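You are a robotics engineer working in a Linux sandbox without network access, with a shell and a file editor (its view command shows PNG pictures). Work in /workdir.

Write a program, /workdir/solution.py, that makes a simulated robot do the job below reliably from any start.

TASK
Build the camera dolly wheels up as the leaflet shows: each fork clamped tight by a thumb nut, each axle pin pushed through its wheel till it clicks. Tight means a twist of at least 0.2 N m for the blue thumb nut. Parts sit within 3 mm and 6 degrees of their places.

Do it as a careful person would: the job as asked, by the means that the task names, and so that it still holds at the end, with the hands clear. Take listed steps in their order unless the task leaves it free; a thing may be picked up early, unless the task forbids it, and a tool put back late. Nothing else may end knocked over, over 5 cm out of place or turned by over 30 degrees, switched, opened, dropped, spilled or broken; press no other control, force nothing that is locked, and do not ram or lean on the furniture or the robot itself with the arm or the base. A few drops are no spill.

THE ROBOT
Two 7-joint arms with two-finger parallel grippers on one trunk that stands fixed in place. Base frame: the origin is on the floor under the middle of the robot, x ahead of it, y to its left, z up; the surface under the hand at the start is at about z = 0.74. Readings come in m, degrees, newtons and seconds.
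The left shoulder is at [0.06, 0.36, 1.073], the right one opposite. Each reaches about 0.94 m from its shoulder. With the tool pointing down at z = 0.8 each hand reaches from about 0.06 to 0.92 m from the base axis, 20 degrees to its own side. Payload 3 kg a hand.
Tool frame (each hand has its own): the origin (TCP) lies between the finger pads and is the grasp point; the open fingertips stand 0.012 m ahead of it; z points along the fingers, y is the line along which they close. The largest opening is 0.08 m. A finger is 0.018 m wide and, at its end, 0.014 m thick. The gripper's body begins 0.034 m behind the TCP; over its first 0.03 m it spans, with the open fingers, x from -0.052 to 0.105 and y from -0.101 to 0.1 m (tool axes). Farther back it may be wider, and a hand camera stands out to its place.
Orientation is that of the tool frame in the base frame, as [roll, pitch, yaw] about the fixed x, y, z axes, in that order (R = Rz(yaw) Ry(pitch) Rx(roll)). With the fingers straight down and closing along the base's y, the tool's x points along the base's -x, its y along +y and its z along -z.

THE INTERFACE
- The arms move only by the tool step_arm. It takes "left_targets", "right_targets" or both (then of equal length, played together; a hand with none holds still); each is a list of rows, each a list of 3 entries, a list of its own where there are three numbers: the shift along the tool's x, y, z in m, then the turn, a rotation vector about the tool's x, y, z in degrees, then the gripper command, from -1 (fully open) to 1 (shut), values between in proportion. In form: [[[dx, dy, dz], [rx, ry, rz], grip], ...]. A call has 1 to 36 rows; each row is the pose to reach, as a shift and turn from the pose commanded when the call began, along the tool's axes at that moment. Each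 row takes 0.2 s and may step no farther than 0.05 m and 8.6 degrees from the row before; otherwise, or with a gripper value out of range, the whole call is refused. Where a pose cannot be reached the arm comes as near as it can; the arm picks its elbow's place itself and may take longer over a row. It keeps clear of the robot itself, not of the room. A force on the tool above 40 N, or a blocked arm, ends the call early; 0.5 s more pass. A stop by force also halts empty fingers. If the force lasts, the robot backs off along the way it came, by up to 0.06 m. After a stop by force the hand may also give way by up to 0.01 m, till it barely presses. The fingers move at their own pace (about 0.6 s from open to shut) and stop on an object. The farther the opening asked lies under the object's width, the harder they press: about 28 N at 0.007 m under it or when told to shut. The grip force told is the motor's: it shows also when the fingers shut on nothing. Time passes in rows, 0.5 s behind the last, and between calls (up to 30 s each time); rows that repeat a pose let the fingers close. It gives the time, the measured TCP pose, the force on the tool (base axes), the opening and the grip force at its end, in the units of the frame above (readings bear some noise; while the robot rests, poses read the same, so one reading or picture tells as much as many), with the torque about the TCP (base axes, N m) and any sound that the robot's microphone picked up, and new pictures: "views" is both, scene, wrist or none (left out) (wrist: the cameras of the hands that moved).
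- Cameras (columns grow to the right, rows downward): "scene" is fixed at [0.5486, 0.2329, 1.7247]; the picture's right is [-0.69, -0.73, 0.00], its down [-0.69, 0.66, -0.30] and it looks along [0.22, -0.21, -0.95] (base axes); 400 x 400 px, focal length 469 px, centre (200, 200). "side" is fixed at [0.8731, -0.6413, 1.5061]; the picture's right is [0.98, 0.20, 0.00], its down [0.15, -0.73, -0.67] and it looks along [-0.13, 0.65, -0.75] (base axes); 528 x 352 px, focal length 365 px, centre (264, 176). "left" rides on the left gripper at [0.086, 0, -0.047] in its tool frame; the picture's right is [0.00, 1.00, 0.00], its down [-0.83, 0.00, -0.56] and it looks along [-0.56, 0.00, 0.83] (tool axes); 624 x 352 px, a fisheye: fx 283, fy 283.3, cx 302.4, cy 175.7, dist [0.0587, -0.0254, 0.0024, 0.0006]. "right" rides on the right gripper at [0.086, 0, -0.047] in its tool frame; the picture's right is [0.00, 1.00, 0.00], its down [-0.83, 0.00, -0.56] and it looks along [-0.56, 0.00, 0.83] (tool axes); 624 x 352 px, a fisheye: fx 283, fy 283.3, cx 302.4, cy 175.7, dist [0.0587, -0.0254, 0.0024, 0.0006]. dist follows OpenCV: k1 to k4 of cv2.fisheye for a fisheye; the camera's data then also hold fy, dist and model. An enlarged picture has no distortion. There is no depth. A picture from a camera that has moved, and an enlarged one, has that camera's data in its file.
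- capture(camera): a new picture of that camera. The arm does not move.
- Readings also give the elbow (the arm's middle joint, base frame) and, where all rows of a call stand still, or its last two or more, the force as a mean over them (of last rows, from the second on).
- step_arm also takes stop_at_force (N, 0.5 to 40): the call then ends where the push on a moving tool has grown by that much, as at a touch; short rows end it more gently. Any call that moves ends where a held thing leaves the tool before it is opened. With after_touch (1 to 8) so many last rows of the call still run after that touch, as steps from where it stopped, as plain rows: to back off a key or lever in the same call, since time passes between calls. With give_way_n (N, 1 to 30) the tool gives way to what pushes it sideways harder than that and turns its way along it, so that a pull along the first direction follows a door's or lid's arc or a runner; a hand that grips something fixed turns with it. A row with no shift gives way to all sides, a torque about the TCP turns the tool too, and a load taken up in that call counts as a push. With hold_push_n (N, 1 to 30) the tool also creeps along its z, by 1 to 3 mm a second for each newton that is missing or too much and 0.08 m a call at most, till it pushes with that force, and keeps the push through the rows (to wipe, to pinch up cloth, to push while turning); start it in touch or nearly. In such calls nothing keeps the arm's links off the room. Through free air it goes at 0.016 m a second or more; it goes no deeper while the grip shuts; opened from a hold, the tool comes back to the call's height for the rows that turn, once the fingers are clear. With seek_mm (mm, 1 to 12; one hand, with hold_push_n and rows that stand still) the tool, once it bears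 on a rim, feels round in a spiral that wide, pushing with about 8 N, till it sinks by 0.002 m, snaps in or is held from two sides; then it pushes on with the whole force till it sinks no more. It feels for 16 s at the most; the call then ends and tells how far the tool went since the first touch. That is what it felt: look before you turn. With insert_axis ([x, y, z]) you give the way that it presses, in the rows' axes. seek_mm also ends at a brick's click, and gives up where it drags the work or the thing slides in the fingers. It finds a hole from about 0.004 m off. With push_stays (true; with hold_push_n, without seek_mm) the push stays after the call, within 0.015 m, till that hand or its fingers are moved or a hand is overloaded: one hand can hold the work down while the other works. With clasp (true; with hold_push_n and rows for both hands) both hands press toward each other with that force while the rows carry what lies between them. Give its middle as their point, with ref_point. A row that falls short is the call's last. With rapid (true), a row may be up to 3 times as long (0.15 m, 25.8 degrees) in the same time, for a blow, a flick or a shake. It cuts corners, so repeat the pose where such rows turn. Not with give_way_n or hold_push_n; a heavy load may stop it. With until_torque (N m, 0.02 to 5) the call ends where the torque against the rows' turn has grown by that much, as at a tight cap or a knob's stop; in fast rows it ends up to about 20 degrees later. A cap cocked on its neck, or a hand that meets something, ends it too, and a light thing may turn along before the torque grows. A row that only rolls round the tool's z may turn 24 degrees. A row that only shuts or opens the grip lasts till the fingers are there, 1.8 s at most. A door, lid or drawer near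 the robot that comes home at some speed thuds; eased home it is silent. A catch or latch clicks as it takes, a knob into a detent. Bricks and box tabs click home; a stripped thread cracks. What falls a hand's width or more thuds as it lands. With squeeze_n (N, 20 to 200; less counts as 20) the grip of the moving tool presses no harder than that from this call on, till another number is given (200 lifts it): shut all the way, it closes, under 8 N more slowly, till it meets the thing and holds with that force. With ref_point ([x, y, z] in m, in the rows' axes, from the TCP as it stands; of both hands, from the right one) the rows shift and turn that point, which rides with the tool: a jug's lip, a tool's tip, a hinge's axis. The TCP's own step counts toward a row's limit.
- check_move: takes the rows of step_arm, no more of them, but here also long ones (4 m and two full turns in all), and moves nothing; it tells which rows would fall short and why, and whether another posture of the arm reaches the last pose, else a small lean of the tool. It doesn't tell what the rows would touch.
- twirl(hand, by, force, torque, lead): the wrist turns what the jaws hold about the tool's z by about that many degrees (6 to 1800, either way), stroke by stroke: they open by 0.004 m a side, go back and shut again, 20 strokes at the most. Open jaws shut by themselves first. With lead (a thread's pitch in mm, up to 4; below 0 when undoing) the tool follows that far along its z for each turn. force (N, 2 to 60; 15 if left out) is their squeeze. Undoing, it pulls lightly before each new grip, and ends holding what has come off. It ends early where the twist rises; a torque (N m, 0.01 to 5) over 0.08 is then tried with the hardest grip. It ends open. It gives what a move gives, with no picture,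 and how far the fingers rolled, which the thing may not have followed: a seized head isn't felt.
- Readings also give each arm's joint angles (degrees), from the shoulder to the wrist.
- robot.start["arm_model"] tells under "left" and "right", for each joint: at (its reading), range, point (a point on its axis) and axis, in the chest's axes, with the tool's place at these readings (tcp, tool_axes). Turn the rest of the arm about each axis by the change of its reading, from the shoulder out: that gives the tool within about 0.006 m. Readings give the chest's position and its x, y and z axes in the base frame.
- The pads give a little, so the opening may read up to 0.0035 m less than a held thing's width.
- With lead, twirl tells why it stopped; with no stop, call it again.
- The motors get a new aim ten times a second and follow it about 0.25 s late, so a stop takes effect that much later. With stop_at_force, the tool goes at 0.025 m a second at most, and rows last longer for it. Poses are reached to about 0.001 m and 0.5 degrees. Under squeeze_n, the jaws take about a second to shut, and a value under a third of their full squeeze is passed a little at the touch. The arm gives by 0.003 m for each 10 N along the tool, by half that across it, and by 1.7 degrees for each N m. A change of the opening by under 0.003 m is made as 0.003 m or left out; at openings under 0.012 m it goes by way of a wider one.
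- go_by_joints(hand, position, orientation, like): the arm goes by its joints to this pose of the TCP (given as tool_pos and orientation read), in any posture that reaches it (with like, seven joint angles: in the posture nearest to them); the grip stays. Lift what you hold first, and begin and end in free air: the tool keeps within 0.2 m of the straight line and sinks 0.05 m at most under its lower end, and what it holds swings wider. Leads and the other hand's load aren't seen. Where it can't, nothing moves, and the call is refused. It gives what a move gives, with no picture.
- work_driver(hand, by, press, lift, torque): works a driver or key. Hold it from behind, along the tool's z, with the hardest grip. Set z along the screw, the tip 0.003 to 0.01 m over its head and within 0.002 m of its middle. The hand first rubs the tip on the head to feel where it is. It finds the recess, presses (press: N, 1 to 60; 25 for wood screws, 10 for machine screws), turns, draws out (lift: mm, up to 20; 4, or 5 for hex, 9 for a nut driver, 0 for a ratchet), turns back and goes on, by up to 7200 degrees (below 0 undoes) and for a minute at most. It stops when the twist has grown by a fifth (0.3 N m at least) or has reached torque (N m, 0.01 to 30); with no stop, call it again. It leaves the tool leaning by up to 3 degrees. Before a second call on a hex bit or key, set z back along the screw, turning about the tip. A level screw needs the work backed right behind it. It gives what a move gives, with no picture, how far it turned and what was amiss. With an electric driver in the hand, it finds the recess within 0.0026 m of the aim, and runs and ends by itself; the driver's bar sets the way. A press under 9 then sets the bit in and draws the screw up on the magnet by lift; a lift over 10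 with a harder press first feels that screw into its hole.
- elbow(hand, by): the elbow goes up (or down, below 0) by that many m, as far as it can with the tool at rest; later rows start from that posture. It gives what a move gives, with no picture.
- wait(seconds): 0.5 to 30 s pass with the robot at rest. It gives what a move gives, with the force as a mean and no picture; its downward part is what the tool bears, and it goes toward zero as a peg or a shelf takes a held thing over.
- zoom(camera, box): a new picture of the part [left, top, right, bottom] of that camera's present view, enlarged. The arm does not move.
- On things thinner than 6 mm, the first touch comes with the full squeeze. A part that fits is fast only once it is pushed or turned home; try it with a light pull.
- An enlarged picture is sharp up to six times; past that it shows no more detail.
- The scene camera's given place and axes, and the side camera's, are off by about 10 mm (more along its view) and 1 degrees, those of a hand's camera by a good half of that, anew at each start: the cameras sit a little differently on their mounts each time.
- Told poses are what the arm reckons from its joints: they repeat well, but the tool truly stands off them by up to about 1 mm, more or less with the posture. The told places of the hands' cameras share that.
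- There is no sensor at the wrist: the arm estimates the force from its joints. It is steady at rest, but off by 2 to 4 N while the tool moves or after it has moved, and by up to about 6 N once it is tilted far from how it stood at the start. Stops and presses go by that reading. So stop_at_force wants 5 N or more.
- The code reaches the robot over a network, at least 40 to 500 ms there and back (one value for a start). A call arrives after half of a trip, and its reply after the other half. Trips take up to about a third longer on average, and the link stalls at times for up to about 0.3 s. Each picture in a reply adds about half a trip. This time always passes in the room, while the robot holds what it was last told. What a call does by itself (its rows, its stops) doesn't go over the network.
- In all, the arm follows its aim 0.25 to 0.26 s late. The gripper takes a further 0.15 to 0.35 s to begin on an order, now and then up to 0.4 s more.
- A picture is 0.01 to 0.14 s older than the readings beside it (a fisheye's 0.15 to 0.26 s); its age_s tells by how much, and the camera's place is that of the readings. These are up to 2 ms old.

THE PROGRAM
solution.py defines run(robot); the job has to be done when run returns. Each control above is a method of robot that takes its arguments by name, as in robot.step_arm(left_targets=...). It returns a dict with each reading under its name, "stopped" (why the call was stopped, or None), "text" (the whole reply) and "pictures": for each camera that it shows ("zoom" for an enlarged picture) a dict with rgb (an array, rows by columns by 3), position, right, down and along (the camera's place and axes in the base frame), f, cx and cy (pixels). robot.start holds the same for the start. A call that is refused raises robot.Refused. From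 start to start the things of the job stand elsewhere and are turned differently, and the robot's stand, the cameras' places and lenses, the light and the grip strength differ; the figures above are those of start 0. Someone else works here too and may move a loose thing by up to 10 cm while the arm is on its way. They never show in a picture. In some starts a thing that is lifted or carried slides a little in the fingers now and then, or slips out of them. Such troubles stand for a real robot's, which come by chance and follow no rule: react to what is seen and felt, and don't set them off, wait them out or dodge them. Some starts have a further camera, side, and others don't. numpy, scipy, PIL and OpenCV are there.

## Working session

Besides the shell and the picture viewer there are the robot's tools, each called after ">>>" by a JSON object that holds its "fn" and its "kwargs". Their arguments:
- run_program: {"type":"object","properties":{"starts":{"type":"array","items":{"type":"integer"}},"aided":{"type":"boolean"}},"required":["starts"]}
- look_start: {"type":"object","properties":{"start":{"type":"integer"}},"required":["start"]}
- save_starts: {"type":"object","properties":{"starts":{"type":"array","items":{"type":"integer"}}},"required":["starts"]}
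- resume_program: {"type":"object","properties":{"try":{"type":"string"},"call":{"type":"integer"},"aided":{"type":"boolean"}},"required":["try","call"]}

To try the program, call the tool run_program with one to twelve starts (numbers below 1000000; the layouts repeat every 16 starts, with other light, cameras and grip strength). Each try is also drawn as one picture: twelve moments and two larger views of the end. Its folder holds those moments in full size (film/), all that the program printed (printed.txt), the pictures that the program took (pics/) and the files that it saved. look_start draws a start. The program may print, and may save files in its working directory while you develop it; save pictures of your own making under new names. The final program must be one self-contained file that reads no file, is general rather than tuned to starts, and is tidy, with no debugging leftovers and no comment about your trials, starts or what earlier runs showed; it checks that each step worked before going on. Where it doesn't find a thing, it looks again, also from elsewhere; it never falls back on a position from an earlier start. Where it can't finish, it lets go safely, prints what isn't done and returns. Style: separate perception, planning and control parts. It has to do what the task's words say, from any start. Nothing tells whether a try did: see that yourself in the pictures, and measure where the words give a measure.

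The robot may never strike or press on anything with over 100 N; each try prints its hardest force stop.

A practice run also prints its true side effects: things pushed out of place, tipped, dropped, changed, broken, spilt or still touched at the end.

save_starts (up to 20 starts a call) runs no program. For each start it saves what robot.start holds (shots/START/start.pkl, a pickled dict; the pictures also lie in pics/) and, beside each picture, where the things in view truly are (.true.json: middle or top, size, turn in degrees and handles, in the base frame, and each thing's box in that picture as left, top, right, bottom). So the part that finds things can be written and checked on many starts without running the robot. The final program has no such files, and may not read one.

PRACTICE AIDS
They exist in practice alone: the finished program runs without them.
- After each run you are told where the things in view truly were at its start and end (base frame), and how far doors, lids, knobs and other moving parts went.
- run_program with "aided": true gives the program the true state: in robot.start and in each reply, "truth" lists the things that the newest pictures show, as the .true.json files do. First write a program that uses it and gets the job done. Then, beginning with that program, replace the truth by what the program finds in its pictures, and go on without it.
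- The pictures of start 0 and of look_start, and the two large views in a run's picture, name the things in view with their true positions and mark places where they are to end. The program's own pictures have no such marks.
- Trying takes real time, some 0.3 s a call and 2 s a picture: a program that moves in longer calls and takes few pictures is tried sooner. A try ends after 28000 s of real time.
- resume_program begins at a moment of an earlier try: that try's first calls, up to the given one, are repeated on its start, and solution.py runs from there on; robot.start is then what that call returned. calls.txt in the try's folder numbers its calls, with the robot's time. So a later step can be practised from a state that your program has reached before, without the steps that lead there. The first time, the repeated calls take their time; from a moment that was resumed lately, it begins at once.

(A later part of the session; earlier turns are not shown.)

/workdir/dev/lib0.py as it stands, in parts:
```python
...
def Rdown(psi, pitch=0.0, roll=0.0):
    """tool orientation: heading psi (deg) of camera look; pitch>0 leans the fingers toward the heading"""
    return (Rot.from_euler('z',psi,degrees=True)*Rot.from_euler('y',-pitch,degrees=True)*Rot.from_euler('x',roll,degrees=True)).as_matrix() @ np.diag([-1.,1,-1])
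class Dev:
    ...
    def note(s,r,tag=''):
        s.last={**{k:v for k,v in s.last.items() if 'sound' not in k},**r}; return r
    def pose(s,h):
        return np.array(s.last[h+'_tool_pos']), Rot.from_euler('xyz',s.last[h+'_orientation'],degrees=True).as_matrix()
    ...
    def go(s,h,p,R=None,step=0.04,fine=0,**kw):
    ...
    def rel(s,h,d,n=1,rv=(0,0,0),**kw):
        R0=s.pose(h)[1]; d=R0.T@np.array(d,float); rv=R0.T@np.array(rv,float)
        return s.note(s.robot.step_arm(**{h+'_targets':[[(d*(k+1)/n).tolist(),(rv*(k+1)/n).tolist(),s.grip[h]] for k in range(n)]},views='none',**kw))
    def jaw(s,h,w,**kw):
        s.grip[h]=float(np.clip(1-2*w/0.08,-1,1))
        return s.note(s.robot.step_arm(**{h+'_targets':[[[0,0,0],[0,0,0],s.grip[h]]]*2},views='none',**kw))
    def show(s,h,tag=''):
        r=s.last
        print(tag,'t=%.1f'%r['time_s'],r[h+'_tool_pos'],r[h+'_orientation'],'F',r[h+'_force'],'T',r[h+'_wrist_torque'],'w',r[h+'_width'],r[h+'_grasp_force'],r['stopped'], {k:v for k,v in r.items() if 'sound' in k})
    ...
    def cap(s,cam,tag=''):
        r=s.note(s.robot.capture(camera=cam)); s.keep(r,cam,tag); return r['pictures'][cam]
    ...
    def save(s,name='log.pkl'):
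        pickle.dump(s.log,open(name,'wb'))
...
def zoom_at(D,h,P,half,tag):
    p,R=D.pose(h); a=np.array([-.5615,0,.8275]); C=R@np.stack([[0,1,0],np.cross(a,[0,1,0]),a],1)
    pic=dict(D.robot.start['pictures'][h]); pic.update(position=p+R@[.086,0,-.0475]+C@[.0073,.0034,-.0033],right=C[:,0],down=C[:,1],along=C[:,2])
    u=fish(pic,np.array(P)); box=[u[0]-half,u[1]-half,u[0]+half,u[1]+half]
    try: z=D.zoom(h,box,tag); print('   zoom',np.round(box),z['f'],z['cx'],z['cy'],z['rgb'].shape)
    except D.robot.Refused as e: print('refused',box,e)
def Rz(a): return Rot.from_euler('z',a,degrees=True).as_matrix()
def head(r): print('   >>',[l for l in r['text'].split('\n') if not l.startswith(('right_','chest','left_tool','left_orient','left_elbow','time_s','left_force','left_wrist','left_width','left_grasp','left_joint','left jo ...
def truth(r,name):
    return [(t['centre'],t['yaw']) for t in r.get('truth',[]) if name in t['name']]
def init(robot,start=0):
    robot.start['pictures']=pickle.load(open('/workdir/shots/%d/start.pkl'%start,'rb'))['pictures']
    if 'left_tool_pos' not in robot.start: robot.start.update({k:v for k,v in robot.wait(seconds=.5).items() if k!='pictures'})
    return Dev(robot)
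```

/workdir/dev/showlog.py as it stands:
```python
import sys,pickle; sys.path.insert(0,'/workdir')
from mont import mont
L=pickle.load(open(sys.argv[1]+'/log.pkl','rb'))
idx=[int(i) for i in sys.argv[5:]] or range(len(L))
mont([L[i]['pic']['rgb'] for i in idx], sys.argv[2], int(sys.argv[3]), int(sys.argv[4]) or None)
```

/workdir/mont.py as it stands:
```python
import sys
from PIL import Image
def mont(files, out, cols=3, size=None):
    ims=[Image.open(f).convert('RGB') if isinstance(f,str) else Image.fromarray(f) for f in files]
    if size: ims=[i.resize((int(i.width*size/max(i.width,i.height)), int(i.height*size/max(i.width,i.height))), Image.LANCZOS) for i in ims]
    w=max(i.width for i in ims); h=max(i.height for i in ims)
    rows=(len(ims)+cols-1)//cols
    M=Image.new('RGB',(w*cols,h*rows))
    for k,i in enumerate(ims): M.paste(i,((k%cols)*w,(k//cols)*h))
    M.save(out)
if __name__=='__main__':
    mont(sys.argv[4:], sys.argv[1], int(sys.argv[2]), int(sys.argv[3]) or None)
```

```bash
cd /workdir; cat > solution.py <<'EOF'
import sys; sys.path.insert(0,'/workdir/dev')
from lib0 import *
def run(robot):
    D=init(robot); h='left'
    def avg(n=6):
        T=[D.note(robot.wait(seconds=.5))['left_wrist_torque'][2] for _ in range(n)]; return np.round(T,2),round(np.mean(T),3)
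    D.go(h,[.761,.020,.7685],Rdown(-100));D.go(h,[.761,.020,.7685],Rdown(30),fine=1); D.show(h)
    print('rest',avg())
    for ut in (.05,.1,.15,.2):
        r=D.rel(h,[0,0,0],8,rv=[0,0,-40],until_torque=ut); print('air',ut,r['left_orientation'],r['stopped'],avg(4))
        D.go(h,[.761,.020,.7685],Rdown(30))
    D.jaw(h,0); print('grip',avg())
    for ut in (.1,.15,.2,.25,.3,.35,.4,.5):
        D.jaw(h,.035); D.go(h,[.761,.020,.7685],Rdown(30)); D.jaw(h,0)
        r=D.rel(h,[0,0,0],10,rv=[0,0,-50],until_torque=ut); print('nut',ut,r['left_orientation'],r['left_wrist_torque'],r['stopped'],truth(r,'deck')[0][1],truth(r,'nut')[0],avg(4))
    D.jaw(h,.035); D.go(h,[.761,.020,.7685],Rdown(30))
    r=D.note(robot.twirl(hand=h,by=200,force=60,torque=0.25,lead=1.25)); head(r); print(truth(r,'nut')[0])
    D.go(h,[.761,.020,.7685],Rdown(-60));D.go(h,[.761,.020,.7685],Rdown(30)); D.jaw(h,0)
    for k in range(3):
        r=D.note(robot.step_arm(left_targets=[[[0,0,0],[0,0,24*(i+1)],1] for i in range(3)],views='none')); print('fast',r['left_orientation'],r['left_wrist_torque'],truth(r,'deck')[0][1],truth(r,'nut')[0])
EOF
```

```text
(no output)
```

>>> {"fn": "resume_program", "kwargs": {"try": "007_start0", "call": 43, "aided": true}}

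```text
start 0: the program ran to its end; ended at 412 s after 113 calls; force stops 0; side effects: dolly nut is still touched; picture: runs/009_start0/film.png
truly, at the start (base frame, m): dolly deck middle [0.801, -0.048, 0.75], turned -111.0 degrees; wheel fork middle [0.615, 0.029, 0.761], turned 96.0 degrees; dolly wheel middle [0.864, 0.289, 0.771], turned -153.0 degrees; wheel fork middle [0.62, 0.159, 0.761], turned 80.0 degrees; dolly wheel middle [0.886, 0.244, 0.771], turned -153.0 degrees; wheel fork middle [0.605, -0.089, 0.761], turned -111.0 degrees; dolly wheel middle [0.858, -0.282, 0.771], turned -153.0 degrees; wheel fork middle [0.624, -0.21, 0.761], turned -105.0 degrees; dolly wheel middle [0.881, -0.326, 0.771], turned -153.0 degrees; blue thumb nut middle [0.699, 0.16, 0.748], turned -117.0 degrees; axle pin middle [0.775, 0.221, 0.756], turned -125.0 degrees; blue thumb nut middle [0.687, 0.239, 0.748], turned -118.0 degrees; axle pin middle [0.813, 0.239, 0.756], turned -125.0 degrees; blue thumb nut middle [0.653, -0.375, 0.748], turned -97.0 degrees; axle pin middle [0.774, -0.358, 0.756], turned -124.0 degrees; blue thumb nut middle [0.666, -0.294, 0.748], turned -106.0 degrees
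truly, at the end (base frame, m): dolly deck middle [0.799, -0.048, 0.75], turned -112.0 degrees; wheel fork middle [0.615, 0.029, 0.761], turned 96.0 degrees; dolly wheel middle [0.864, 0.289, 0.771], turned -153.0 degrees; wheel fork middle [0.772, 0.047, 0.769], turned -110.0 degrees; dolly wheel middle [0.886, 0.244, 0.771], turned -153.0 degrees; wheel fork middle [0.605, -0.089, 0.761], turned -111.0 degrees; dolly wheel middle [0.858, -0.282, 0.771], turned -153.0 degrees; wheel fork middle [0.624, -0.21, 0.761], turned -105.0 degrees; dolly wheel middle [0.881, -0.326, 0.771], turned -153.0 degrees; blue thumb nut middle [0.762, 0.021, 0.761], turned -142.0 degrees; axle pin middle [0.775, 0.221, 0.756], turned -125.0 degrees; blue thumb nut middle [0.687, 0.239, 0.748], turned -118.0 degrees; axle pin middle [0.813, 0.239, 0.756], turned -125.0 degrees; blue thumb nut middle [0.653, -0.375, 0.748], turned -97.0 degrees; axle pin middle [0.774, -0.358, 0.756], turned -124.0 degrees; blue thumb nut middle [0.666, -0.294, 0.748], turned -106.0 degrees

air 0.15 [179.6, 0.3, -177.3] stopped in row 6 (left hand): the torque grew by the amount asked; the commanded pose is now the measured one (array([0.16, 0.16, 0.14, 0.15]), np.float64(0.152))
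air 0.2 [-179.9, 0.0, 170.2] None (array([0.05, 0.05, 0.03, 0.03]), np.float64(0.04))
grip (array([0.  , 0.06, 0.07, 0.02, 0.12, 0.09]), np.float64(0.06))
nut 0.1 [180.0, 0.1, -150.6] [-0.07, -0.21, -0.06] stopped in row 2 (left hand): the torque grew by the amount asked; the commanded pose is now the measured one -111.0 ([0.762, 0.021, 0.761], -135.0) (array([-0.07, -0.03, -0.03,  0.01]), np.float64(-0.03))
nut 0.15 [-180.0, 0.1, -150.4] [0.09, 0.01, -0.08] stopped in row 2 (left hand): the torque grew by the amount asked; the commanded pose is now the measured one -111.0 ([0.762, 0.021, 0.761], -136.0) (array([-0.06, -0.07, -0.01, -0.07]), np.float64(-0.053))
nut 0.2 [-180.0, 0.1, -151.7] [0.0, -0.21, -0.15] stopped in row 2 (left hand): the torque grew by the amount asked; the commanded pose is now the measured one -111.0 ([0.762, 0.021, 0.761], -137.0) (array([-0.03, -0.02,  0.06,  0.  ]), np.float64(0.002))
nut 0.25 [-180.0, 0.1, -152.7] [0.2, -0.19, -0.13] stopped in row 2 (left hand): the torque grew by the amount asked; the commanded pose is now the measured one -111.0 ([0.762, 0.021, 0.761], -137.0) (array([-0.1 , -0.01,  0.05, -0.01]), np.float64(-0.017))
nut 0.3 [180.0, 0.1, -154.7] [0.12, 0.01, -0.04] stopped in row 3 (left hand): the torque grew by the amount asked; the commanded pose is now the measured one -111.0 ([0.762, 0.021, 0.761], -138.0) (array([-0.02, -0.08,  0.05,  0.02]), np.float64(-0.008))
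nut 0.35 [180.0, 0.5, 160.4] [0.2, -0.17, 0.16] None -111.0 ([0.762, 0.02, 0.761], -138.0) (array([0.1 , 0.02, 0.02, 0.01]), np.float64(0.038))
nut 0.4 [-179.9, -0.3, 160.6] [0.27, -0.06, 0.42] None -111.0 ([0.762, 0.021, 0.761], -139.0) (array([0.29, 0.26, 0.22, 0.29]), np.float64(0.265))
nut 0.5 [-179.8, 0.1, 160.2] [0.2, -0.07, 0.31] None -111.0 ([0.762, 0.02, 0.761], -140.0) (array([0.15, 0.13, 0.21, 0.2 ]), np.float64(0.172))
   >> ['left_mean force: [0.74, -0.43, -0.33]', 'fingers rolled: 2.0', 'strokes: 2', 'stopped: the twist at the wrist rose to the torque asked for']
([0.762, 0.02, 0.761], -140.0)
fast [179.9, 0.0, 138.3] [-0.11, -0.1, 0.18] -111.0 ([0.762, 0.021, 0.761], -141.0)
fast [180.0, -0.2, 66.2] [-0.03, -0.08, 0.13] -111.0 ([0.762, 0.02, 0.761], -141.0)
fast [-179.9, 0.1, -5.7] [0.22, -0.1, 0.23] -112.0 ([0.762, 0.021, 0.761], -142.0)
```

```bash
cd /workdir; cut -c1-260 runs/009_start0/printed.txt | head -9
```

```text
 t=251.2 [0.7602, 0.0198, 0.7687] [-179.9, -0.1, -150.1] F [0.4, -0.6, -0.2] T [0.13, -0.15, -0.01] w 0.0386 0.0 None {}
rest (array([-0.01,  0.  ,  0.  , -0.01,  0.  ,  0.  ]), np.float64(-0.003))
air 0.05 [179.9, 0.4, -153.6] stopped in row 2 (left hand): the torque grew by the amount asked; the commanded pose is now the measured one (array([0.14, 0.13, 0.13, 0.14]), np.float64(0.135))
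air 0.1 [-180.0, -0.1, -162.2] stopped in row 4 (left hand): the torque grew by the amount asked; the commanded pose is now the measured one (array([0.05, 0.05, 0.04, 0.04]), np.float64(0.045))
air 0.15 [179.6, 0.3, -177.3] stopped in row 6 (left hand): the torque grew by the amount asked; the commanded pose is now the measured one (array([0.16, 0.16, 0.14, 0.15]), np.float64(0.152))
air 0.2 [-179.9, 0.0, 170.2] None (array([0.05, 0.05, 0.03, 0.03]), np.float64(0.04))
grip (array([0.  , 0.06, 0.07, 0.02, 0.12, 0.09]), np.float64(0.06))
nut 0.1 [180.0, 0.1, -150.6] [-0.07, -0.21, -0.06] stopped in row 2 (left hand): the torque grew by the amount asked; the commanded pose is now the measured one -111.0 ([0.762, 0.021, 0.761], -135.0) (array([-0.07, -0.03, -0.03,  0.01]), np.float64(-0.03))
nut 0.15 [-180.0, 0.1, -150.4] [0.09, 0.01, -0.08] stopped in row 2 (left hand): the torque grew by the amount asked; the commanded pose is now the measured one -111.0 ([0.762, 0.021, 0.761], -136.0) (array([-0.06, -0.07, -0.01, -0.07]), np.float64(-0.053))
```

```bash
cd /workdir; cat > solution.py <<'EOF'
import sys; sys.path.insert(0,'/workdir/dev')
from lib0 import *
def run(robot):
    D=init(robot); h='left'
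    D.go(h,[.761,.020,.7745],Rdown(-100));D.go(h,[.761,.020,.7745],Rdown(-21),fine=1)
    D.jaw(h,0); D.show(h,'grip')
    for k in range(8):
        r=D.rel(h,[0,0,-.002],1); print(r['left_tool_pos'][2],r['left_force'][2],end=' | ')
        if r['left_tool_pos'][2]<.767: break
    D.jaw(h,.035); D.show(h,'open'); D.rel(h,[0,0,.08],3)
    deck=np.array([.7990,-.0476,.748]); Rd=Rz(69)
    S=deck+Rd@[.05,.06,0]; G=S+Rd@[.055,0,0]
    W=np.array([.864,.289,.771])
    D.go(h,W+[0,0,.09],Rdown(26.5)); zoom_at(D,h,W,70,'wheel'); D.go(h,W+[0,0,.0235],Rdown(26.5),step=.02,fine=1); D.jaw(h,0); D.show(h,'wheel')
    D.rel(h,[0,0,.06],3)
    D.go(h,G+[0,0,.0325+.0235+.04],Rdown(-21),fine=1); zoom_at(D,h,G+[0,0,.05],100,'wheelhover')
    r=D.rel(h,[0,0,-.043],12,stop_at_force=6); D.show(h,'wheel down'); print(truth(r,'wheel')[:3])
    D.jaw(h,.03); D.rel(h,[0,0,.05],3); zoom_at(D,h,G+[0,0,.03],60,'wheelin')
    D.save()
EOF
```

```text
(no output)
```

>>> {"fn": "resume_program", "kwargs": {"try": "007_start0", "call": 43, "aided": true}}

```text
start 0: the program ran to its end; ended at 279 s after 27 calls; force stops 0; side effects: none; picture: runs/010_start0/film.png
truly, at the start (base frame, m): dolly deck middle [0.801, -0.048, 0.75], turned -111.0 degrees; wheel fork middle [0.615, 0.029, 0.761], turned 96.0 degrees; dolly wheel middle [0.864, 0.289, 0.771], turned -153.0 degrees; wheel fork middle [0.62, 0.159, 0.761], turned 80.0 degrees; dolly wheel middle [0.886, 0.244, 0.771], turned -153.0 degrees; wheel fork middle [0.605, -0.089, 0.761], turned -111.0 degrees; dolly wheel middle [0.858, -0.282, 0.771], turned -153.0 degrees; wheel fork middle [0.624, -0.21, 0.761], turned -105.0 degrees; dolly wheel middle [0.881, -0.326, 0.771], turned -153.0 degrees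; blue thumb nut middle [0.699, 0.16, 0.748], turned -117.0 degrees; axle pin middle [0.775, 0.221, 0.756], turned -125.0 degrees; blue thumb nut middle [0.687, 0.239, 0.748], turned -118.0 degrees; axle pin middle [0.813, 0.239, 0.756], turned -125.0 degrees; blue thumb nut middle [0.653, -0.375, 0.748], turned -97.0 degrees; axle pin middle [0.774, -0.358, 0.756], turned -124.0 degrees; blue thumb nut middle [0.666, -0.294, 0.748], turned -106.0 degrees
truly, at the end (base frame, m): dolly deck middle [0.8, -0.048, 0.75], turned -111.0 degrees; wheel fork middle [0.615, 0.029, 0.761], turned 96.0 degrees; dolly wheel middle [0.78, 0.071, 0.779], turned -20.0 degrees; wheel fork middle [0.772, 0.047, 0.769], turned -111.0 degrees; dolly wheel middle [0.886, 0.244, 0.771], turned -156.0 degrees; wheel fork middle [0.605, -0.089, 0.761], turned -111.0 degrees; dolly wheel middle [0.858, -0.282, 0.771], turned -153.0 degrees; wheel fork middle [0.624, -0.21, 0.761], turned -105.0 degrees; dolly wheel middle [0.881, -0.326, 0.771], turned -153.0 degrees; blue thumb nut middle [0.762, 0.02, 0.761], turned -133.0 degrees; axle pin middle [0.775, 0.221, 0.756], turned -125.0 degrees; blue thumb nut middle [0.687, 0.239, 0.748], turned -118.0 degrees; axle pin middle [0.813, 0.239, 0.756], turned -125.0 degrees; blue thumb nut middle [0.653, -0.375, 0.748], turned -97.0 degrees; axle pin middle [0.774, -0.358, 0.756], turned -124.0 degrees; blue thumb nut middle [0.666, -0.294, 0.748], turned -106.0 degrees
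grip t=251.3 [0.7615, 0.0204, 0.7754] [179.8, -0.2, 159.0] F [0.7, 0.5, 0.1] T [0.13, -0.1, 0.08] w 0.0246 28.2 None {}
0.7754 3.5 | 0.7754 6.9 | 0.7754 10.3 | 0.7749 12.8 | 0.7748 15.7 | 0.7747 19.3 | 0.7746 23.2 | 0.7746 26.0 | open t=260.2 [0.7624, 0.0203, 0.7745] [-180.0, 0.2, 159.0] F [1.1, -0.6, -0.3] T [0.28, -0.03, 0.09] w 0.0355 0.0 None {}
   zoom [222.  88. 362. 228.] 1204.1 359.7 397.9 (624, 624, 3)
wheel t=269.5 [0.8613, 0.2901, 0.7938] [-179.8, 0.1, -153.6] F [1.8, -1.2, 1.4] T [0.15, -0.08, 0.02] w 0.0179 28.3 None {}
   zoom [187. 108. 387. 308.] 794.5 367.2 207.8 (624, 624, 3)
wheel down t=275.6 [0.7821, 0.0724, 0.8334] [-179.7, -0.1, 158.9] F [1.1, -0.6, 0.9] T [0.2, -0.16, -0.07] w 0.0179 28.5 stopped in row 6 (left hand): the force on the tool changed by as much as was asked; the commanded pose now lies on the row's line, as far along as the tool got {}
[([0.615, 0.029, 0.761], 96.0), ([0.784, 0.071, 0.811], -116.0), ([0.772, 0.047, 0.769], -111.0)]
   zoom [231.  86. 351. 206.] 1409.4 372.6 468.9 (624, 624, 3)
```

```bash
cd /workdir; tail -2 runs/010_start0/calls.txt; python3 dev/showlog.py runs/010_start0 m1.png 3 520
```

```text
69 278.3 s step_arm
70 278.4 s zoom
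```

View /workdir/m1.png

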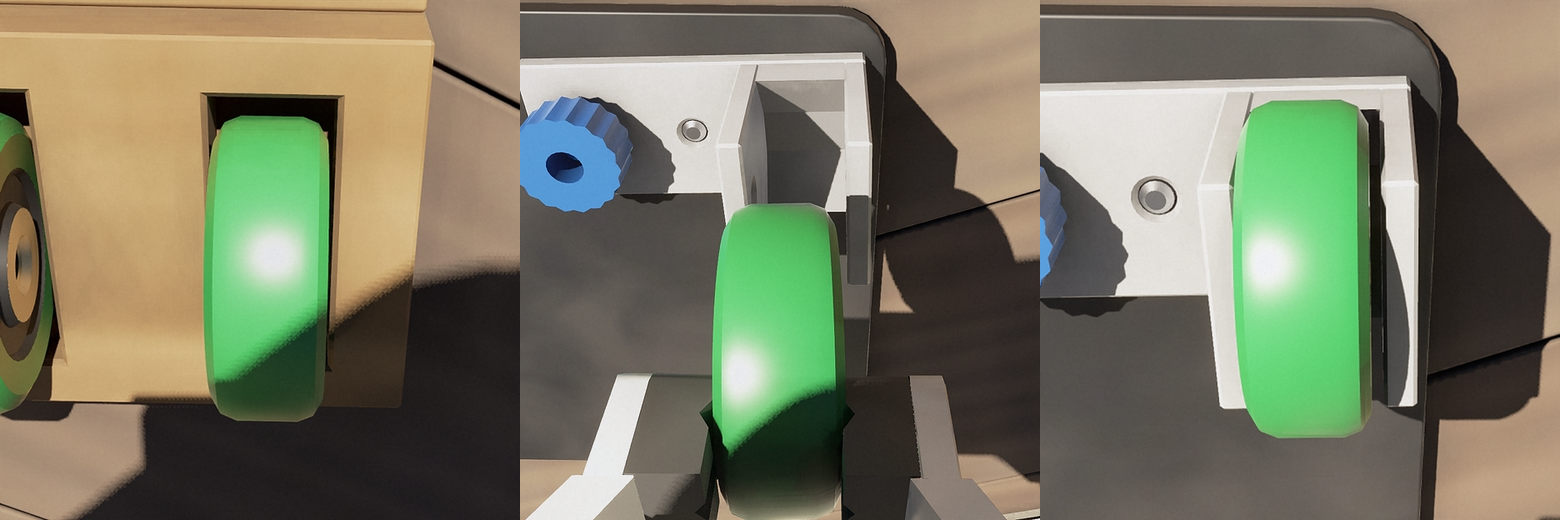

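```bash
cd /workdir
cat > solution.py <<'EOF'
import sys; sys.path.insert(0,'/workdir/dev')
from lib0 import *
def run(robot):
    D=init(robot); h='left'
    deck=np.array([.7996,-.0478,.748]); Rd=Rz(69)
    P=np.array([.775,.221,.7555]); u=Rz(116.5)@[1,0,0]
    D.go(h,P+[0,0,.11],Rdown(-63.5)); D.go(h,P+u*.018+[0,0,.05],Rdown(-63.5));zoom_at(D,h,P,60,'pin')
    D.go(h,P+u*.018+[0,0,.0062],Rdown(-63.5),step=.02,fine=1); D.jaw(h,0); D.show(h,'pin')
    D.rel(h,[0,0,.07],3); 
    A=deck+Rd@[.12,.06,.032]; e=Rd@[1,0,0]
    D.go(h,A+e*.05+[0,0,.05],Rdown(-111)); D.go(h,A+e*.05+[0,0,.0062],Rdown(-111),fine=1); D.show(h,'before')
    zoom_at(D,h,A+e*.02,60,'pinhover'); D.cap(h)
    D.go(h,A+e*.044+[0,0,.0062],Rdown(-111))
    for k in range(13):
        r=D.rel(h,-e*.003,2); print(round((np.array(r['left_tool_pos'])-A)@e,4),(np.array(r['left_force'])@Rd).round(1),r['stopped'],truth(r,'deck'),truth(r,'pin')[0][0],end=''); head(r)
    zoom_at(D,h,A,60,'pinin')
    D.save()
EOF
```

```text
(no output)
```

>>> {"fn": "resume_program", "kwargs": {"try": "010_start0", "call": 70, "aided": true}}

```text
start 0: the program ran to its end; ended at 307 s after 27 calls; force stops 0; side effects: dolly pin is still touched; picture: runs/011_start0/film.png
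truly, at the start (base frame, m): dolly deck middle [0.801, -0.048, 0.75], turned -111.0 degrees; wheel fork middle [0.615, 0.029, 0.761], turned 96.0 degrees; dolly wheel middle [0.864, 0.289, 0.771], turned -153.0 degrees; wheel fork middle [0.62, 0.159, 0.761], turned 80.0 degrees; dolly wheel middle [0.886, 0.244, 0.771], turned -153.0 degrees; wheel fork middle [0.605, -0.089, 0.761], turned -111.0 degrees; dolly wheel middle [0.858, -0.282, 0.771], turned -153.0 degrees; wheel fork middle [0.624, -0.21, 0.761], turned -105.0 degrees; dolly wheel middle [0.881, -0.326, 0.771], turned -153.0 degrees; blue thumb nut middle [0.699, 0.16, 0.748], turned -117.0 degrees; axle pin middle [0.775, 0.221, 0.756], turned -125.0 degrees; blue thumb nut middle [0.687, 0.239, 0.748], turned -118.0 degrees; axle pin middle [0.813, 0.239, 0.756], turned -125.0 degrees; blue thumb nut middle [0.653, -0.375, 0.748], turned -97.0 degrees; axle pin middle [0.774, -0.358, 0.756], turned -124.0 degrees; blue thumb nut middle [0.666, -0.294, 0.748], turned -106.0 degrees
truly, at the end (base frame, m): dolly deck middle [0.796, -0.064, 0.75], turned -110.0 degrees; wheel fork middle [0.615, 0.029, 0.761], turned 96.0 degrees; dolly wheel middle [0.775, 0.055, 0.78], turned -16.0 degrees; wheel fork middle [0.767, 0.03, 0.769], turned -108.0 degrees; dolly wheel middle [0.886, 0.244, 0.771], turned -159.0 degrees; wheel fork middle [0.605, -0.089, 0.761], turned -111.0 degrees; dolly wheel middle [0.858, -0.282, 0.771], turned -153.0 degrees; wheel fork middle [0.624, -0.21, 0.761], turned -105.0 degrees; dolly wheel middle [0.881, -0.326, 0.771], turned -153.0 degrees; blue thumb nut middle [0.757, 0.004, 0.761], turned -132.0 degrees; axle pin middle [0.783, 0.076, 0.78], turned 149.0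 degrees; blue thumb nut middle [0.687, 0.239, 0.748], turned -118.0 degrees; axle pin middle [0.813, 0.239, 0.756], turned -125.0 degrees; blue thumb nut middle [0.653, -0.375, 0.748], turned -97.0 degrees; axle pin middle [0.774, -0.358, 0.756], turned -124.0 degrees; blue thumb nut middle [0.666, -0.294, 0.748], turned -106.0 degrees
   zoom [226. 170. 346. 290.] 1378.8 399.0 28.2 (624, 624, 3)
pin t=286.8 [0.7667, 0.237, 0.7624] [179.8, -0.1, 116.5] F [0.6, -0.5, -0.3] T [-0.01, -0.11, -0.05] w 0.0148 27.7 None {}
before t=291.8 [0.804, 0.1329, 0.7858] [-179.9, 0.2, 69.2] F [1.5, -0.7, 0.1] T [0.1, -0.09, 0.03] w 0.0148 28.0 None {}
refused [np.float64(226.75819994905197), np.float64(261.5020506532919), np.float64(346.75819994905197), np.float64(381.5020506532919)] 381 is not a number from 0 to 352
0.0405 [ 1.3 -1.3  0.2] None [([0.8, -0.048, 0.75], -111.0)] [0.795, 0.107, 0.78]   >> []
0.0394 [3.8 1.2 0. ] None [([0.8, -0.048, 0.75], -111.0)] [0.794, 0.106, 0.78]   >> []
0.0348 [1.8 1.3 1.1] None [([0.8, -0.048, 0.75], -111.0)] [0.793, 0.102, 0.78]   >> []
0.0322 [3.7 0.6 0.4] None [([0.8, -0.048, 0.75], -111.0)] [0.792, 0.1, 0.78]   >> []
0.0312 [5.8 2.2 0.6] None [([0.8, -0.049, 0.75], -111.0)] [0.791, 0.098, 0.78]   >> []
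0.0284 [7.3 1.  0.3] None [([0.8, -0.049, 0.75], -111.0)] [0.79, 0.096, 0.78]   >> []
0.0249 [ 5.9  0.1 -0.1] None [([0.8, -0.05, 0.75], -111.0)] [0.789, 0.093, 0.78]   >> []
0.0224 [7.2 0.4 0.7] None [([0.799, -0.05, 0.75], -111.0)] [0.788, 0.091, 0.78]   >> []
0.0201 [7.6 0.1 0.8] None [([0.799, -0.052, 0.75], -111.0)] [0.787, 0.088, 0.78]   >> []
0.0169 [ 7.2  0.2 -0.1] None [([0.799, -0.056, 0.75], -111.0)] [0.787, 0.085, 0.78]   >> []
0.0141 [ 6.8  0.4 -1. ] None [([0.798, -0.058, 0.75], -111.0)] [0.786, 0.083, 0.78]   >> []
0.0104 [ 5.6 -1.3 -0.2] None [([0.797, -0.061, 0.75], -110.0)] [0.784, 0.079, 0.78]   >> []
0.0071 [ 5.8  0.3 -0.3] None [([0.796, -0.064, 0.75], -110.0)] [0.783, 0.076, 0.78]   >> []
   zoom [223. 231. 343. 351.] 1207.2 409.5 -238.5 (624, 624, 3)
```

```bash
cd /workdir; tail -2 runs/011_start0/calls.txt; python3 dev/showlog.py runs/011_start0 m1.png 4 450
```

```text
95 306.8 s step_arm
96 306.9 s zoom
```

View /workdir/m1.png

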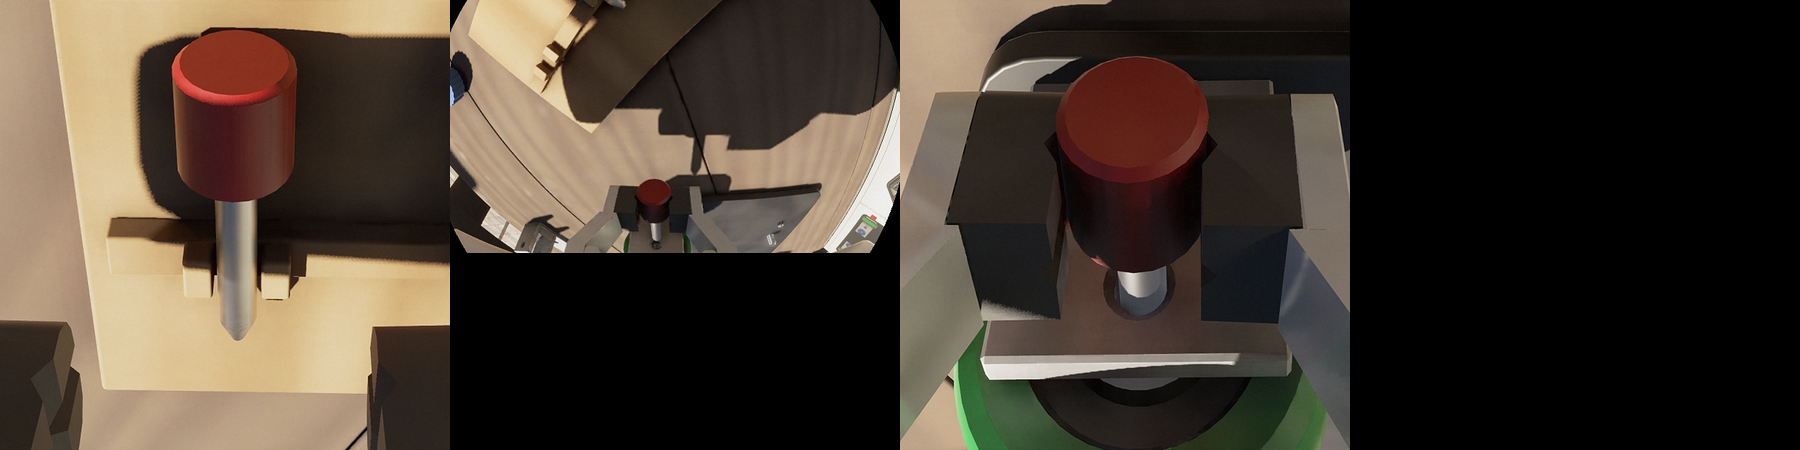

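```bash
cd /workdir; cat > solution.py <<'EOF'
import sys; sys.path.insert(0,'/workdir/dev')
from lib0 import *
def run(robot):
    D=init(robot); h='left'
    D.jaw(h,.03); r=D.rel(h,[0,0,.06],3); print(truth(r,'deck'),truth(r,'pin')[0],truth(r,'fork')[1])
    deck=np.array([.796,-.064,.748]); Rd=Rz(70)
    A=deck+Rd@[.12,.06,.032]; e=Rd@[1,0,0]
    D.jaw(h,.08)
    D.go(h,A+e*.002+[0,0,.06],Rdown(-20),fine=1); zoom_at(D,h,A,70,'pre')
    D.go(h,A+e*.002+[0,0,.0155],Rdown(-20),step=.01,fine=1); D.show(h); zoom_at(D,h,A,100,'pre')
    for w in (.064,.061,.058,.055,.052,.049,.046,0):
        D.jaw(h,w); r=D.last; print(w,r['left_width'],r['left_grasp_force'],(np.array(r['left_force'])@Rd).round(1),truth(r,'deck'),truth(r,'pin')[0][0],end=''); head(r)
    zoom_at(D,h,A,100,'in')
    D.jaw(h,.07);r=D.rel(h,[0,0,.05],3);zoom_at(D,h,A,70,'in')
    D.save()
EOF
```

```text
(no output)
```

>>> {"fn": "resume_program", "kwargs": {"try": "011_start0", "call": 96, "aided": true}}

```text
start 0: the program ran to its end; ended at 339 s after 21 calls; force stops 0; side effects: none; picture: runs/012_start0/film.png
truly, at the start (base frame, m): dolly deck middle [0.801, -0.048, 0.75], turned -111.0 degrees; wheel fork middle [0.615, 0.029, 0.761], turned 96.0 degrees; dolly wheel middle [0.864, 0.289, 0.771], turned -153.0 degrees; wheel fork middle [0.62, 0.159, 0.761], turned 80.0 degrees; dolly wheel middle [0.886, 0.244, 0.771], turned -153.0 degrees; wheel fork middle [0.605, -0.089, 0.761], turned -111.0 degrees; dolly wheel middle [0.858, -0.282, 0.771], turned -153.0 degrees; wheel fork middle [0.624, -0.21, 0.761], turned -105.0 degrees; dolly wheel middle [0.881, -0.326, 0.771], turned -153.0 degrees; blue thumb nut middle [0.699, 0.16, 0.748], turned -117.0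 degrees; axle pin middle [0.775, 0.221, 0.756], turned -125.0 degrees; blue thumb nut middle [0.687, 0.239, 0.748], turned -118.0 degrees; axle pin middle [0.813, 0.239, 0.756], turned -125.0 degrees; blue thumb nut middle [0.653, -0.375, 0.748], turned -97.0 degrees; axle pin middle [0.774, -0.358, 0.756], turned -124.0 degrees; blue thumb nut middle [0.666, -0.294, 0.748], turned -106.0 degrees
truly, at the end (base frame, m): dolly deck middle [0.796, -0.06, 0.75], turned -111.0 degrees; wheel fork middle [0.615, 0.029, 0.761], turned 96.0 degrees; dolly wheel middle [0.777, 0.06, 0.78], turned -19.0 degrees; wheel fork middle [0.768, 0.035, 0.769], turned -111.0 degrees; dolly wheel middle [0.886, 0.244, 0.771], turned -159.0 degrees; wheel fork middle [0.605, -0.089, 0.761], turned -111.0 degrees; dolly wheel middle [0.858, -0.282, 0.771], turned -153.0 degrees; wheel fork middle [0.624, -0.21, 0.761], turned -105.0 degrees; dolly wheel middle [0.881, -0.326, 0.771], turned -153.0 degrees; blue thumb nut middle [0.758, 0.008, 0.761], turned -133.0 degrees; axle pin middle [0.779, 0.066, 0.78], turned -25.0 degrees; blue thumb nut middle [0.687, 0.239, 0.748], turned -118.0 degrees; axle pin middle [0.813, 0.239, 0.756], turned -125.0 degrees; blue thumb nut middle [0.653, -0.375, 0.748], turned -97.0 degrees; axle pin middle [0.774, -0.358, 0.756], turned -124.0 degrees; blue thumb nut middle [0.666, -0.294, 0.748], turned -106.0 degrees
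[([0.796, -0.064, 0.75], -110.0)] ([0.783, 0.076, 0.78], 103.0) ([0.767, 0.03, 0.769], -110.0)
   zoom [214. 119. 354. 259.] 1203.0 401.1 255.1 (624, 624, 3)
 t=319.0 [0.7811, 0.0716, 0.7955] [-179.8, 0.0, 159.9] F [0.5, -1.0, 0.4] T [0.27, -0.04, -0.06] w 0.08 0.0 None {}
refused [np.float64(177.07614028966702), np.float64(162.31685714411145), np.float64(377.076140289667), np.float64(362.31685714411145)] 362 is not a number from 0 to 352
0.064 0.0644 0.5 [ 0.9 -0.1  0.5] [([0.796, -0.064, 0.75], -110.0)] [0.783, 0.076, 0.78]   >> ['left_mean force: [0.45, -0.05, 0.23]']
0.061 0.0632 5.8 [-0.9 -0.8  2. ] [([0.796, -0.064, 0.75], -110.0)] [0.783, 0.076, 0.78]   >> ['left_mean force: [0.23, -0.14, 1.29]']
0.058 0.0612 10.9 [-0.1  1.1  2.8] [([0.796, -0.064, 0.75], -110.0)] [0.782, 0.074, 0.78]   >> ['left_mean force: [-0.22, -0.82, 1.62]']
0.055 0.0581 8.3 [-3.2 -1.5  1. ] [([0.796, -0.064, 0.75], -110.0)] [0.781, 0.072, 0.78]   >> ['left_mean force: [0.05, -3.13, 1.07]']
0.052 0.0554 8.6 [-4.4 -0.5  2.4] [([0.796, -0.064, 0.75], -111.0)] [0.78, 0.069, 0.78]   >> ['left_mean force: [-0.86, -4.01, 1.9]']
0.049 0.0526 9.2 [-6.3 -2.3  1.7] [([0.796, -0.063, 0.75], -111.0)] [0.78, 0.068, 0.78]   >> ['left_mean force: [-1.03, -5.59, 2.19]']
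0.046 0.048 5.9 [-5.9 -2.7  1.7] [([0.796, -0.06, 0.75], -111.0)] [0.779, 0.066, 0.78]   >> ['left_mean force: [0.4, -6.54, 1.63]', 'heard: snap']
0 0.0472 27.9 [-5.  -0.4  3.8] [([0.796, -0.06, 0.75], -111.0)] [0.779, 0.066, 0.78]   >> ['left_mean force: [-1.32, -4.99, 3.72]']
refused [np.float64(185.08732731700894), np.float64(160.21256063404132), np.float64(385.08732731700894), np.float64(360.2125606340413)] 360 is not a number from 0 to 352
   zoom [214. 115. 354. 255.] 1205.1 396.3 269.1 (624, 624, 3)
```

```bash
cd /workdir; tail -2 runs/012_start0/calls.txt; python3 dev/showlog.py runs/012_start0 m1.png 4 450
```

```text
114 338.4 s step_arm
115 338.6 s zoom
```

View /workdir/m1.png

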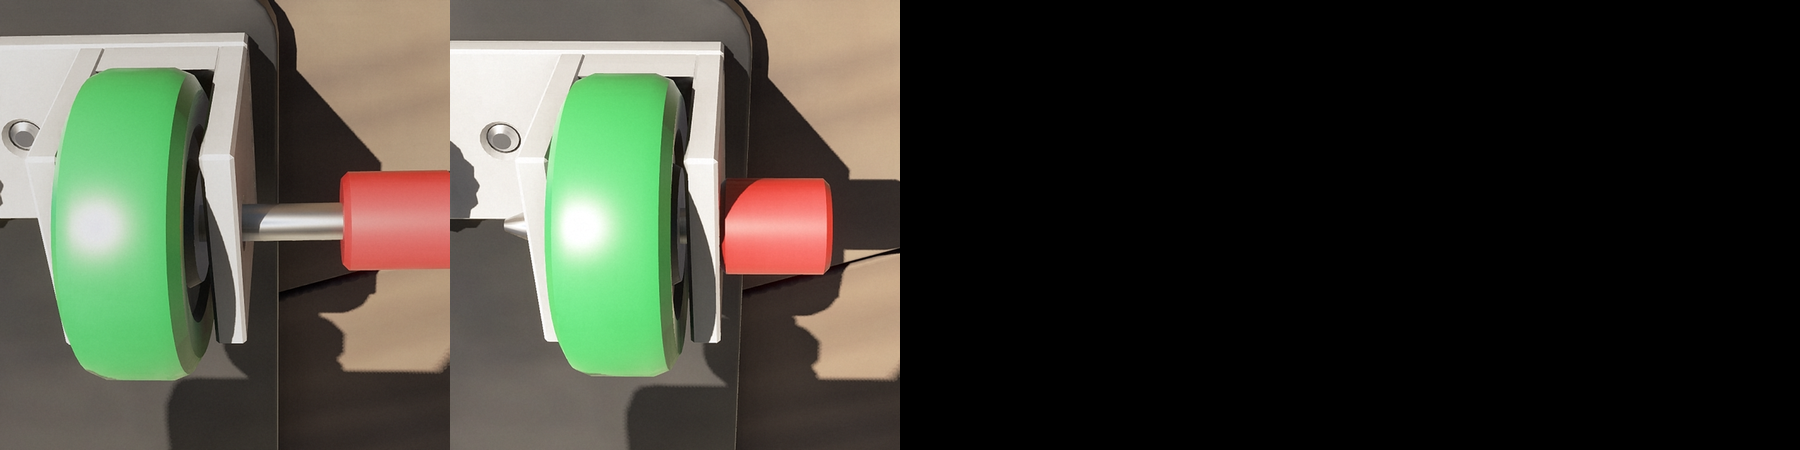

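```bash
cd /workdir
cat > solution.py <<'EOF'
import sys; sys.path.insert(0,'/workdir/dev')
from lib0 import *
def run(robot):
    D=init(robot); h='left'
    D.go('right',[0.55,-0.40,1.0],Rdown(0))
    deck=np.array([.8006,-.0478,.748]); Rd=Rz(69)
    S=deck+Rd@[.05,.06,0]
    D.go(h,S+[0,0,.08],Rdown(-21)); D.jaw(h,.03); D.go(h,S+[0,0,.015],Rdown(-21),fine=1); D.jaw(h,0); D.show(h)
    for d in [[0,.02,0]]*4+[[-.02,0,0]]*2:
        r=D.rel(h,d,3); print(r['left_tool_pos'],r['left_force'],truth(r,'deck'))
    D.jaw(h,.03); D.rel(h,[0,0,.09],3); D.jaw(h,0)
    # nudge the rack's near edge
    c=np.array([.794,.230,.74]); u=Rz(26.5)@[1,0,0]
    D.go(h,c-u*.075+[0,0,.1],Rdown(-63.5)); D.go(h,c-u*.075+[0,0,.0145],Rdown(-63.5),fine=1)
    r=D.rel(h,u*.035,12,stop_at_force=12); D.show(h); print(truth(r,'pin'))
    D.rel(h,-u*.02,2); D.rel(h,[0,0,.1],3)
    D.go(h,[.5,.3,1.0],Rdown(0))
    D.cap('scene'); D.save()
EOF
```

```text
(no output)
```

>>> {"fn": "run_program", "kwargs": {"starts": [0], "aided": true}}

```text
start 0: the program ran to its end; ended at 34 s after 23 calls; force stops 0; side effects: none; picture: runs/013_start0/film.png
truly, at the start (base frame, m): dolly deck middle [0.801, -0.048, 0.75], turned -111.0 degrees; wheel fork middle [0.615, 0.029, 0.761], turned 96.0 degrees; dolly wheel middle [0.864, 0.289, 0.771], turned -153.0 degrees; wheel fork middle [0.62, 0.159, 0.761], turned 80.0 degrees; dolly wheel middle [0.886, 0.244, 0.771], turned -153.0 degrees; wheel fork middle [0.605, -0.089, 0.761], turned -111.0 degrees; dolly wheel middle [0.858, -0.282, 0.771], turned -153.0 degrees; wheel fork middle [0.624, -0.21, 0.761], turned -105.0 degrees; dolly wheel middle [0.881, -0.326, 0.771], turned -153.0 degrees; blue thumb nut middle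 [0.699, 0.16, 0.748], turned -117.0 degrees; axle pin middle [0.775, 0.221, 0.756], turned -125.0 degrees; blue thumb nut middle [0.687, 0.239, 0.748], turned -118.0 degrees; axle pin middle [0.813, 0.239, 0.756], turned -125.0 degrees; blue thumb nut middle [0.653, -0.375, 0.748], turned -97.0 degrees; axle pin middle [0.774, -0.358, 0.756], turned -124.0 degrees; blue thumb nut middle [0.666, -0.294, 0.748], turned -106.0 degrees
truly, at the end (base frame, m): dolly deck middle [0.762, 0.034, 0.75], turned -113.0 degrees; wheel fork middle [0.615, 0.029, 0.761], turned 96.0 degrees; dolly wheel middle [0.882, 0.302, 0.771], turned -157.0 degrees; wheel fork middle [0.62, 0.159, 0.761], turned 80.0 degrees; dolly wheel middle [0.898, 0.254, 0.771], turned 22.0 degrees; wheel fork middle [0.605, -0.089, 0.761], turned -111.0 degrees; dolly wheel middle [0.858, -0.282, 0.771], turned -153.0 degrees; wheel fork middle [0.624, -0.21, 0.761], turned -105.0 degrees; dolly wheel middle [0.881, -0.326, 0.771], turned -153.0 degrees; blue thumb nut middle [0.699, 0.16, 0.748], turned -117.0 degrees; axle pin middle [0.788, 0.24, 0.756], turned -129.0 degrees; blue thumb nut middle [0.687, 0.239, 0.748], turned -118.0 degrees; axle pin middle [0.827, 0.255, 0.756], turned -128.0 degrees; blue thumb nut middle [0.653, -0.375, 0.748], turned -97.0 degrees; axle pin middle [0.774, -0.358, 0.756], turned -124.0 degrees; blue thumb nut middle [0.666, -0.294, 0.748], turned -106.0 degrees
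 t=9.7 [0.7627, 0.0209, 0.7645] [-179.8, 0.0, 158.8] F [2.2, 1.2, 6.2] T [0.09, 0.1, 0.16] w 0.0074 27.8 None {}
[0.7617, 0.0372, 0.7643] [2.9, -8.5, 5.1] [([0.798, -0.033, 0.75], -113.0)]
[0.7611, 0.0576, 0.7644] [0.2, -8.3, 4.3] [([0.795, -0.014, 0.75], -115.0)]
[0.7616, 0.0773, 0.7642] [1.2, -8.1, 3.0] [([0.794, 0.005, 0.75], -117.0)]
[0.7606, 0.096, 0.7643] [0.8, -11.0, 2.5] [([0.791, 0.023, 0.75], -118.0)]
[0.7437, 0.1017, 0.7641] [7.2, -1.5, 2.2] [([0.777, 0.03, 0.75], -115.0)]
[0.7233, 0.1017, 0.764] [5.9, -0.3, 2.9] [([0.761, 0.032, 0.75], -112.0)]
 t=29.1 [0.7576, 0.2117, 0.755] [-179.9, 0.0, 116.6] F [-1.8, -2.7, 2.1] T [0.0, -0.02, -0.04] w 0.0 19.7 None {}
[([0.788, 0.24, 0.756], -145.0), ([0.827, 0.255, 0.756], -145.0), ([0.774, -0.358, 0.756], -124.0)]
```

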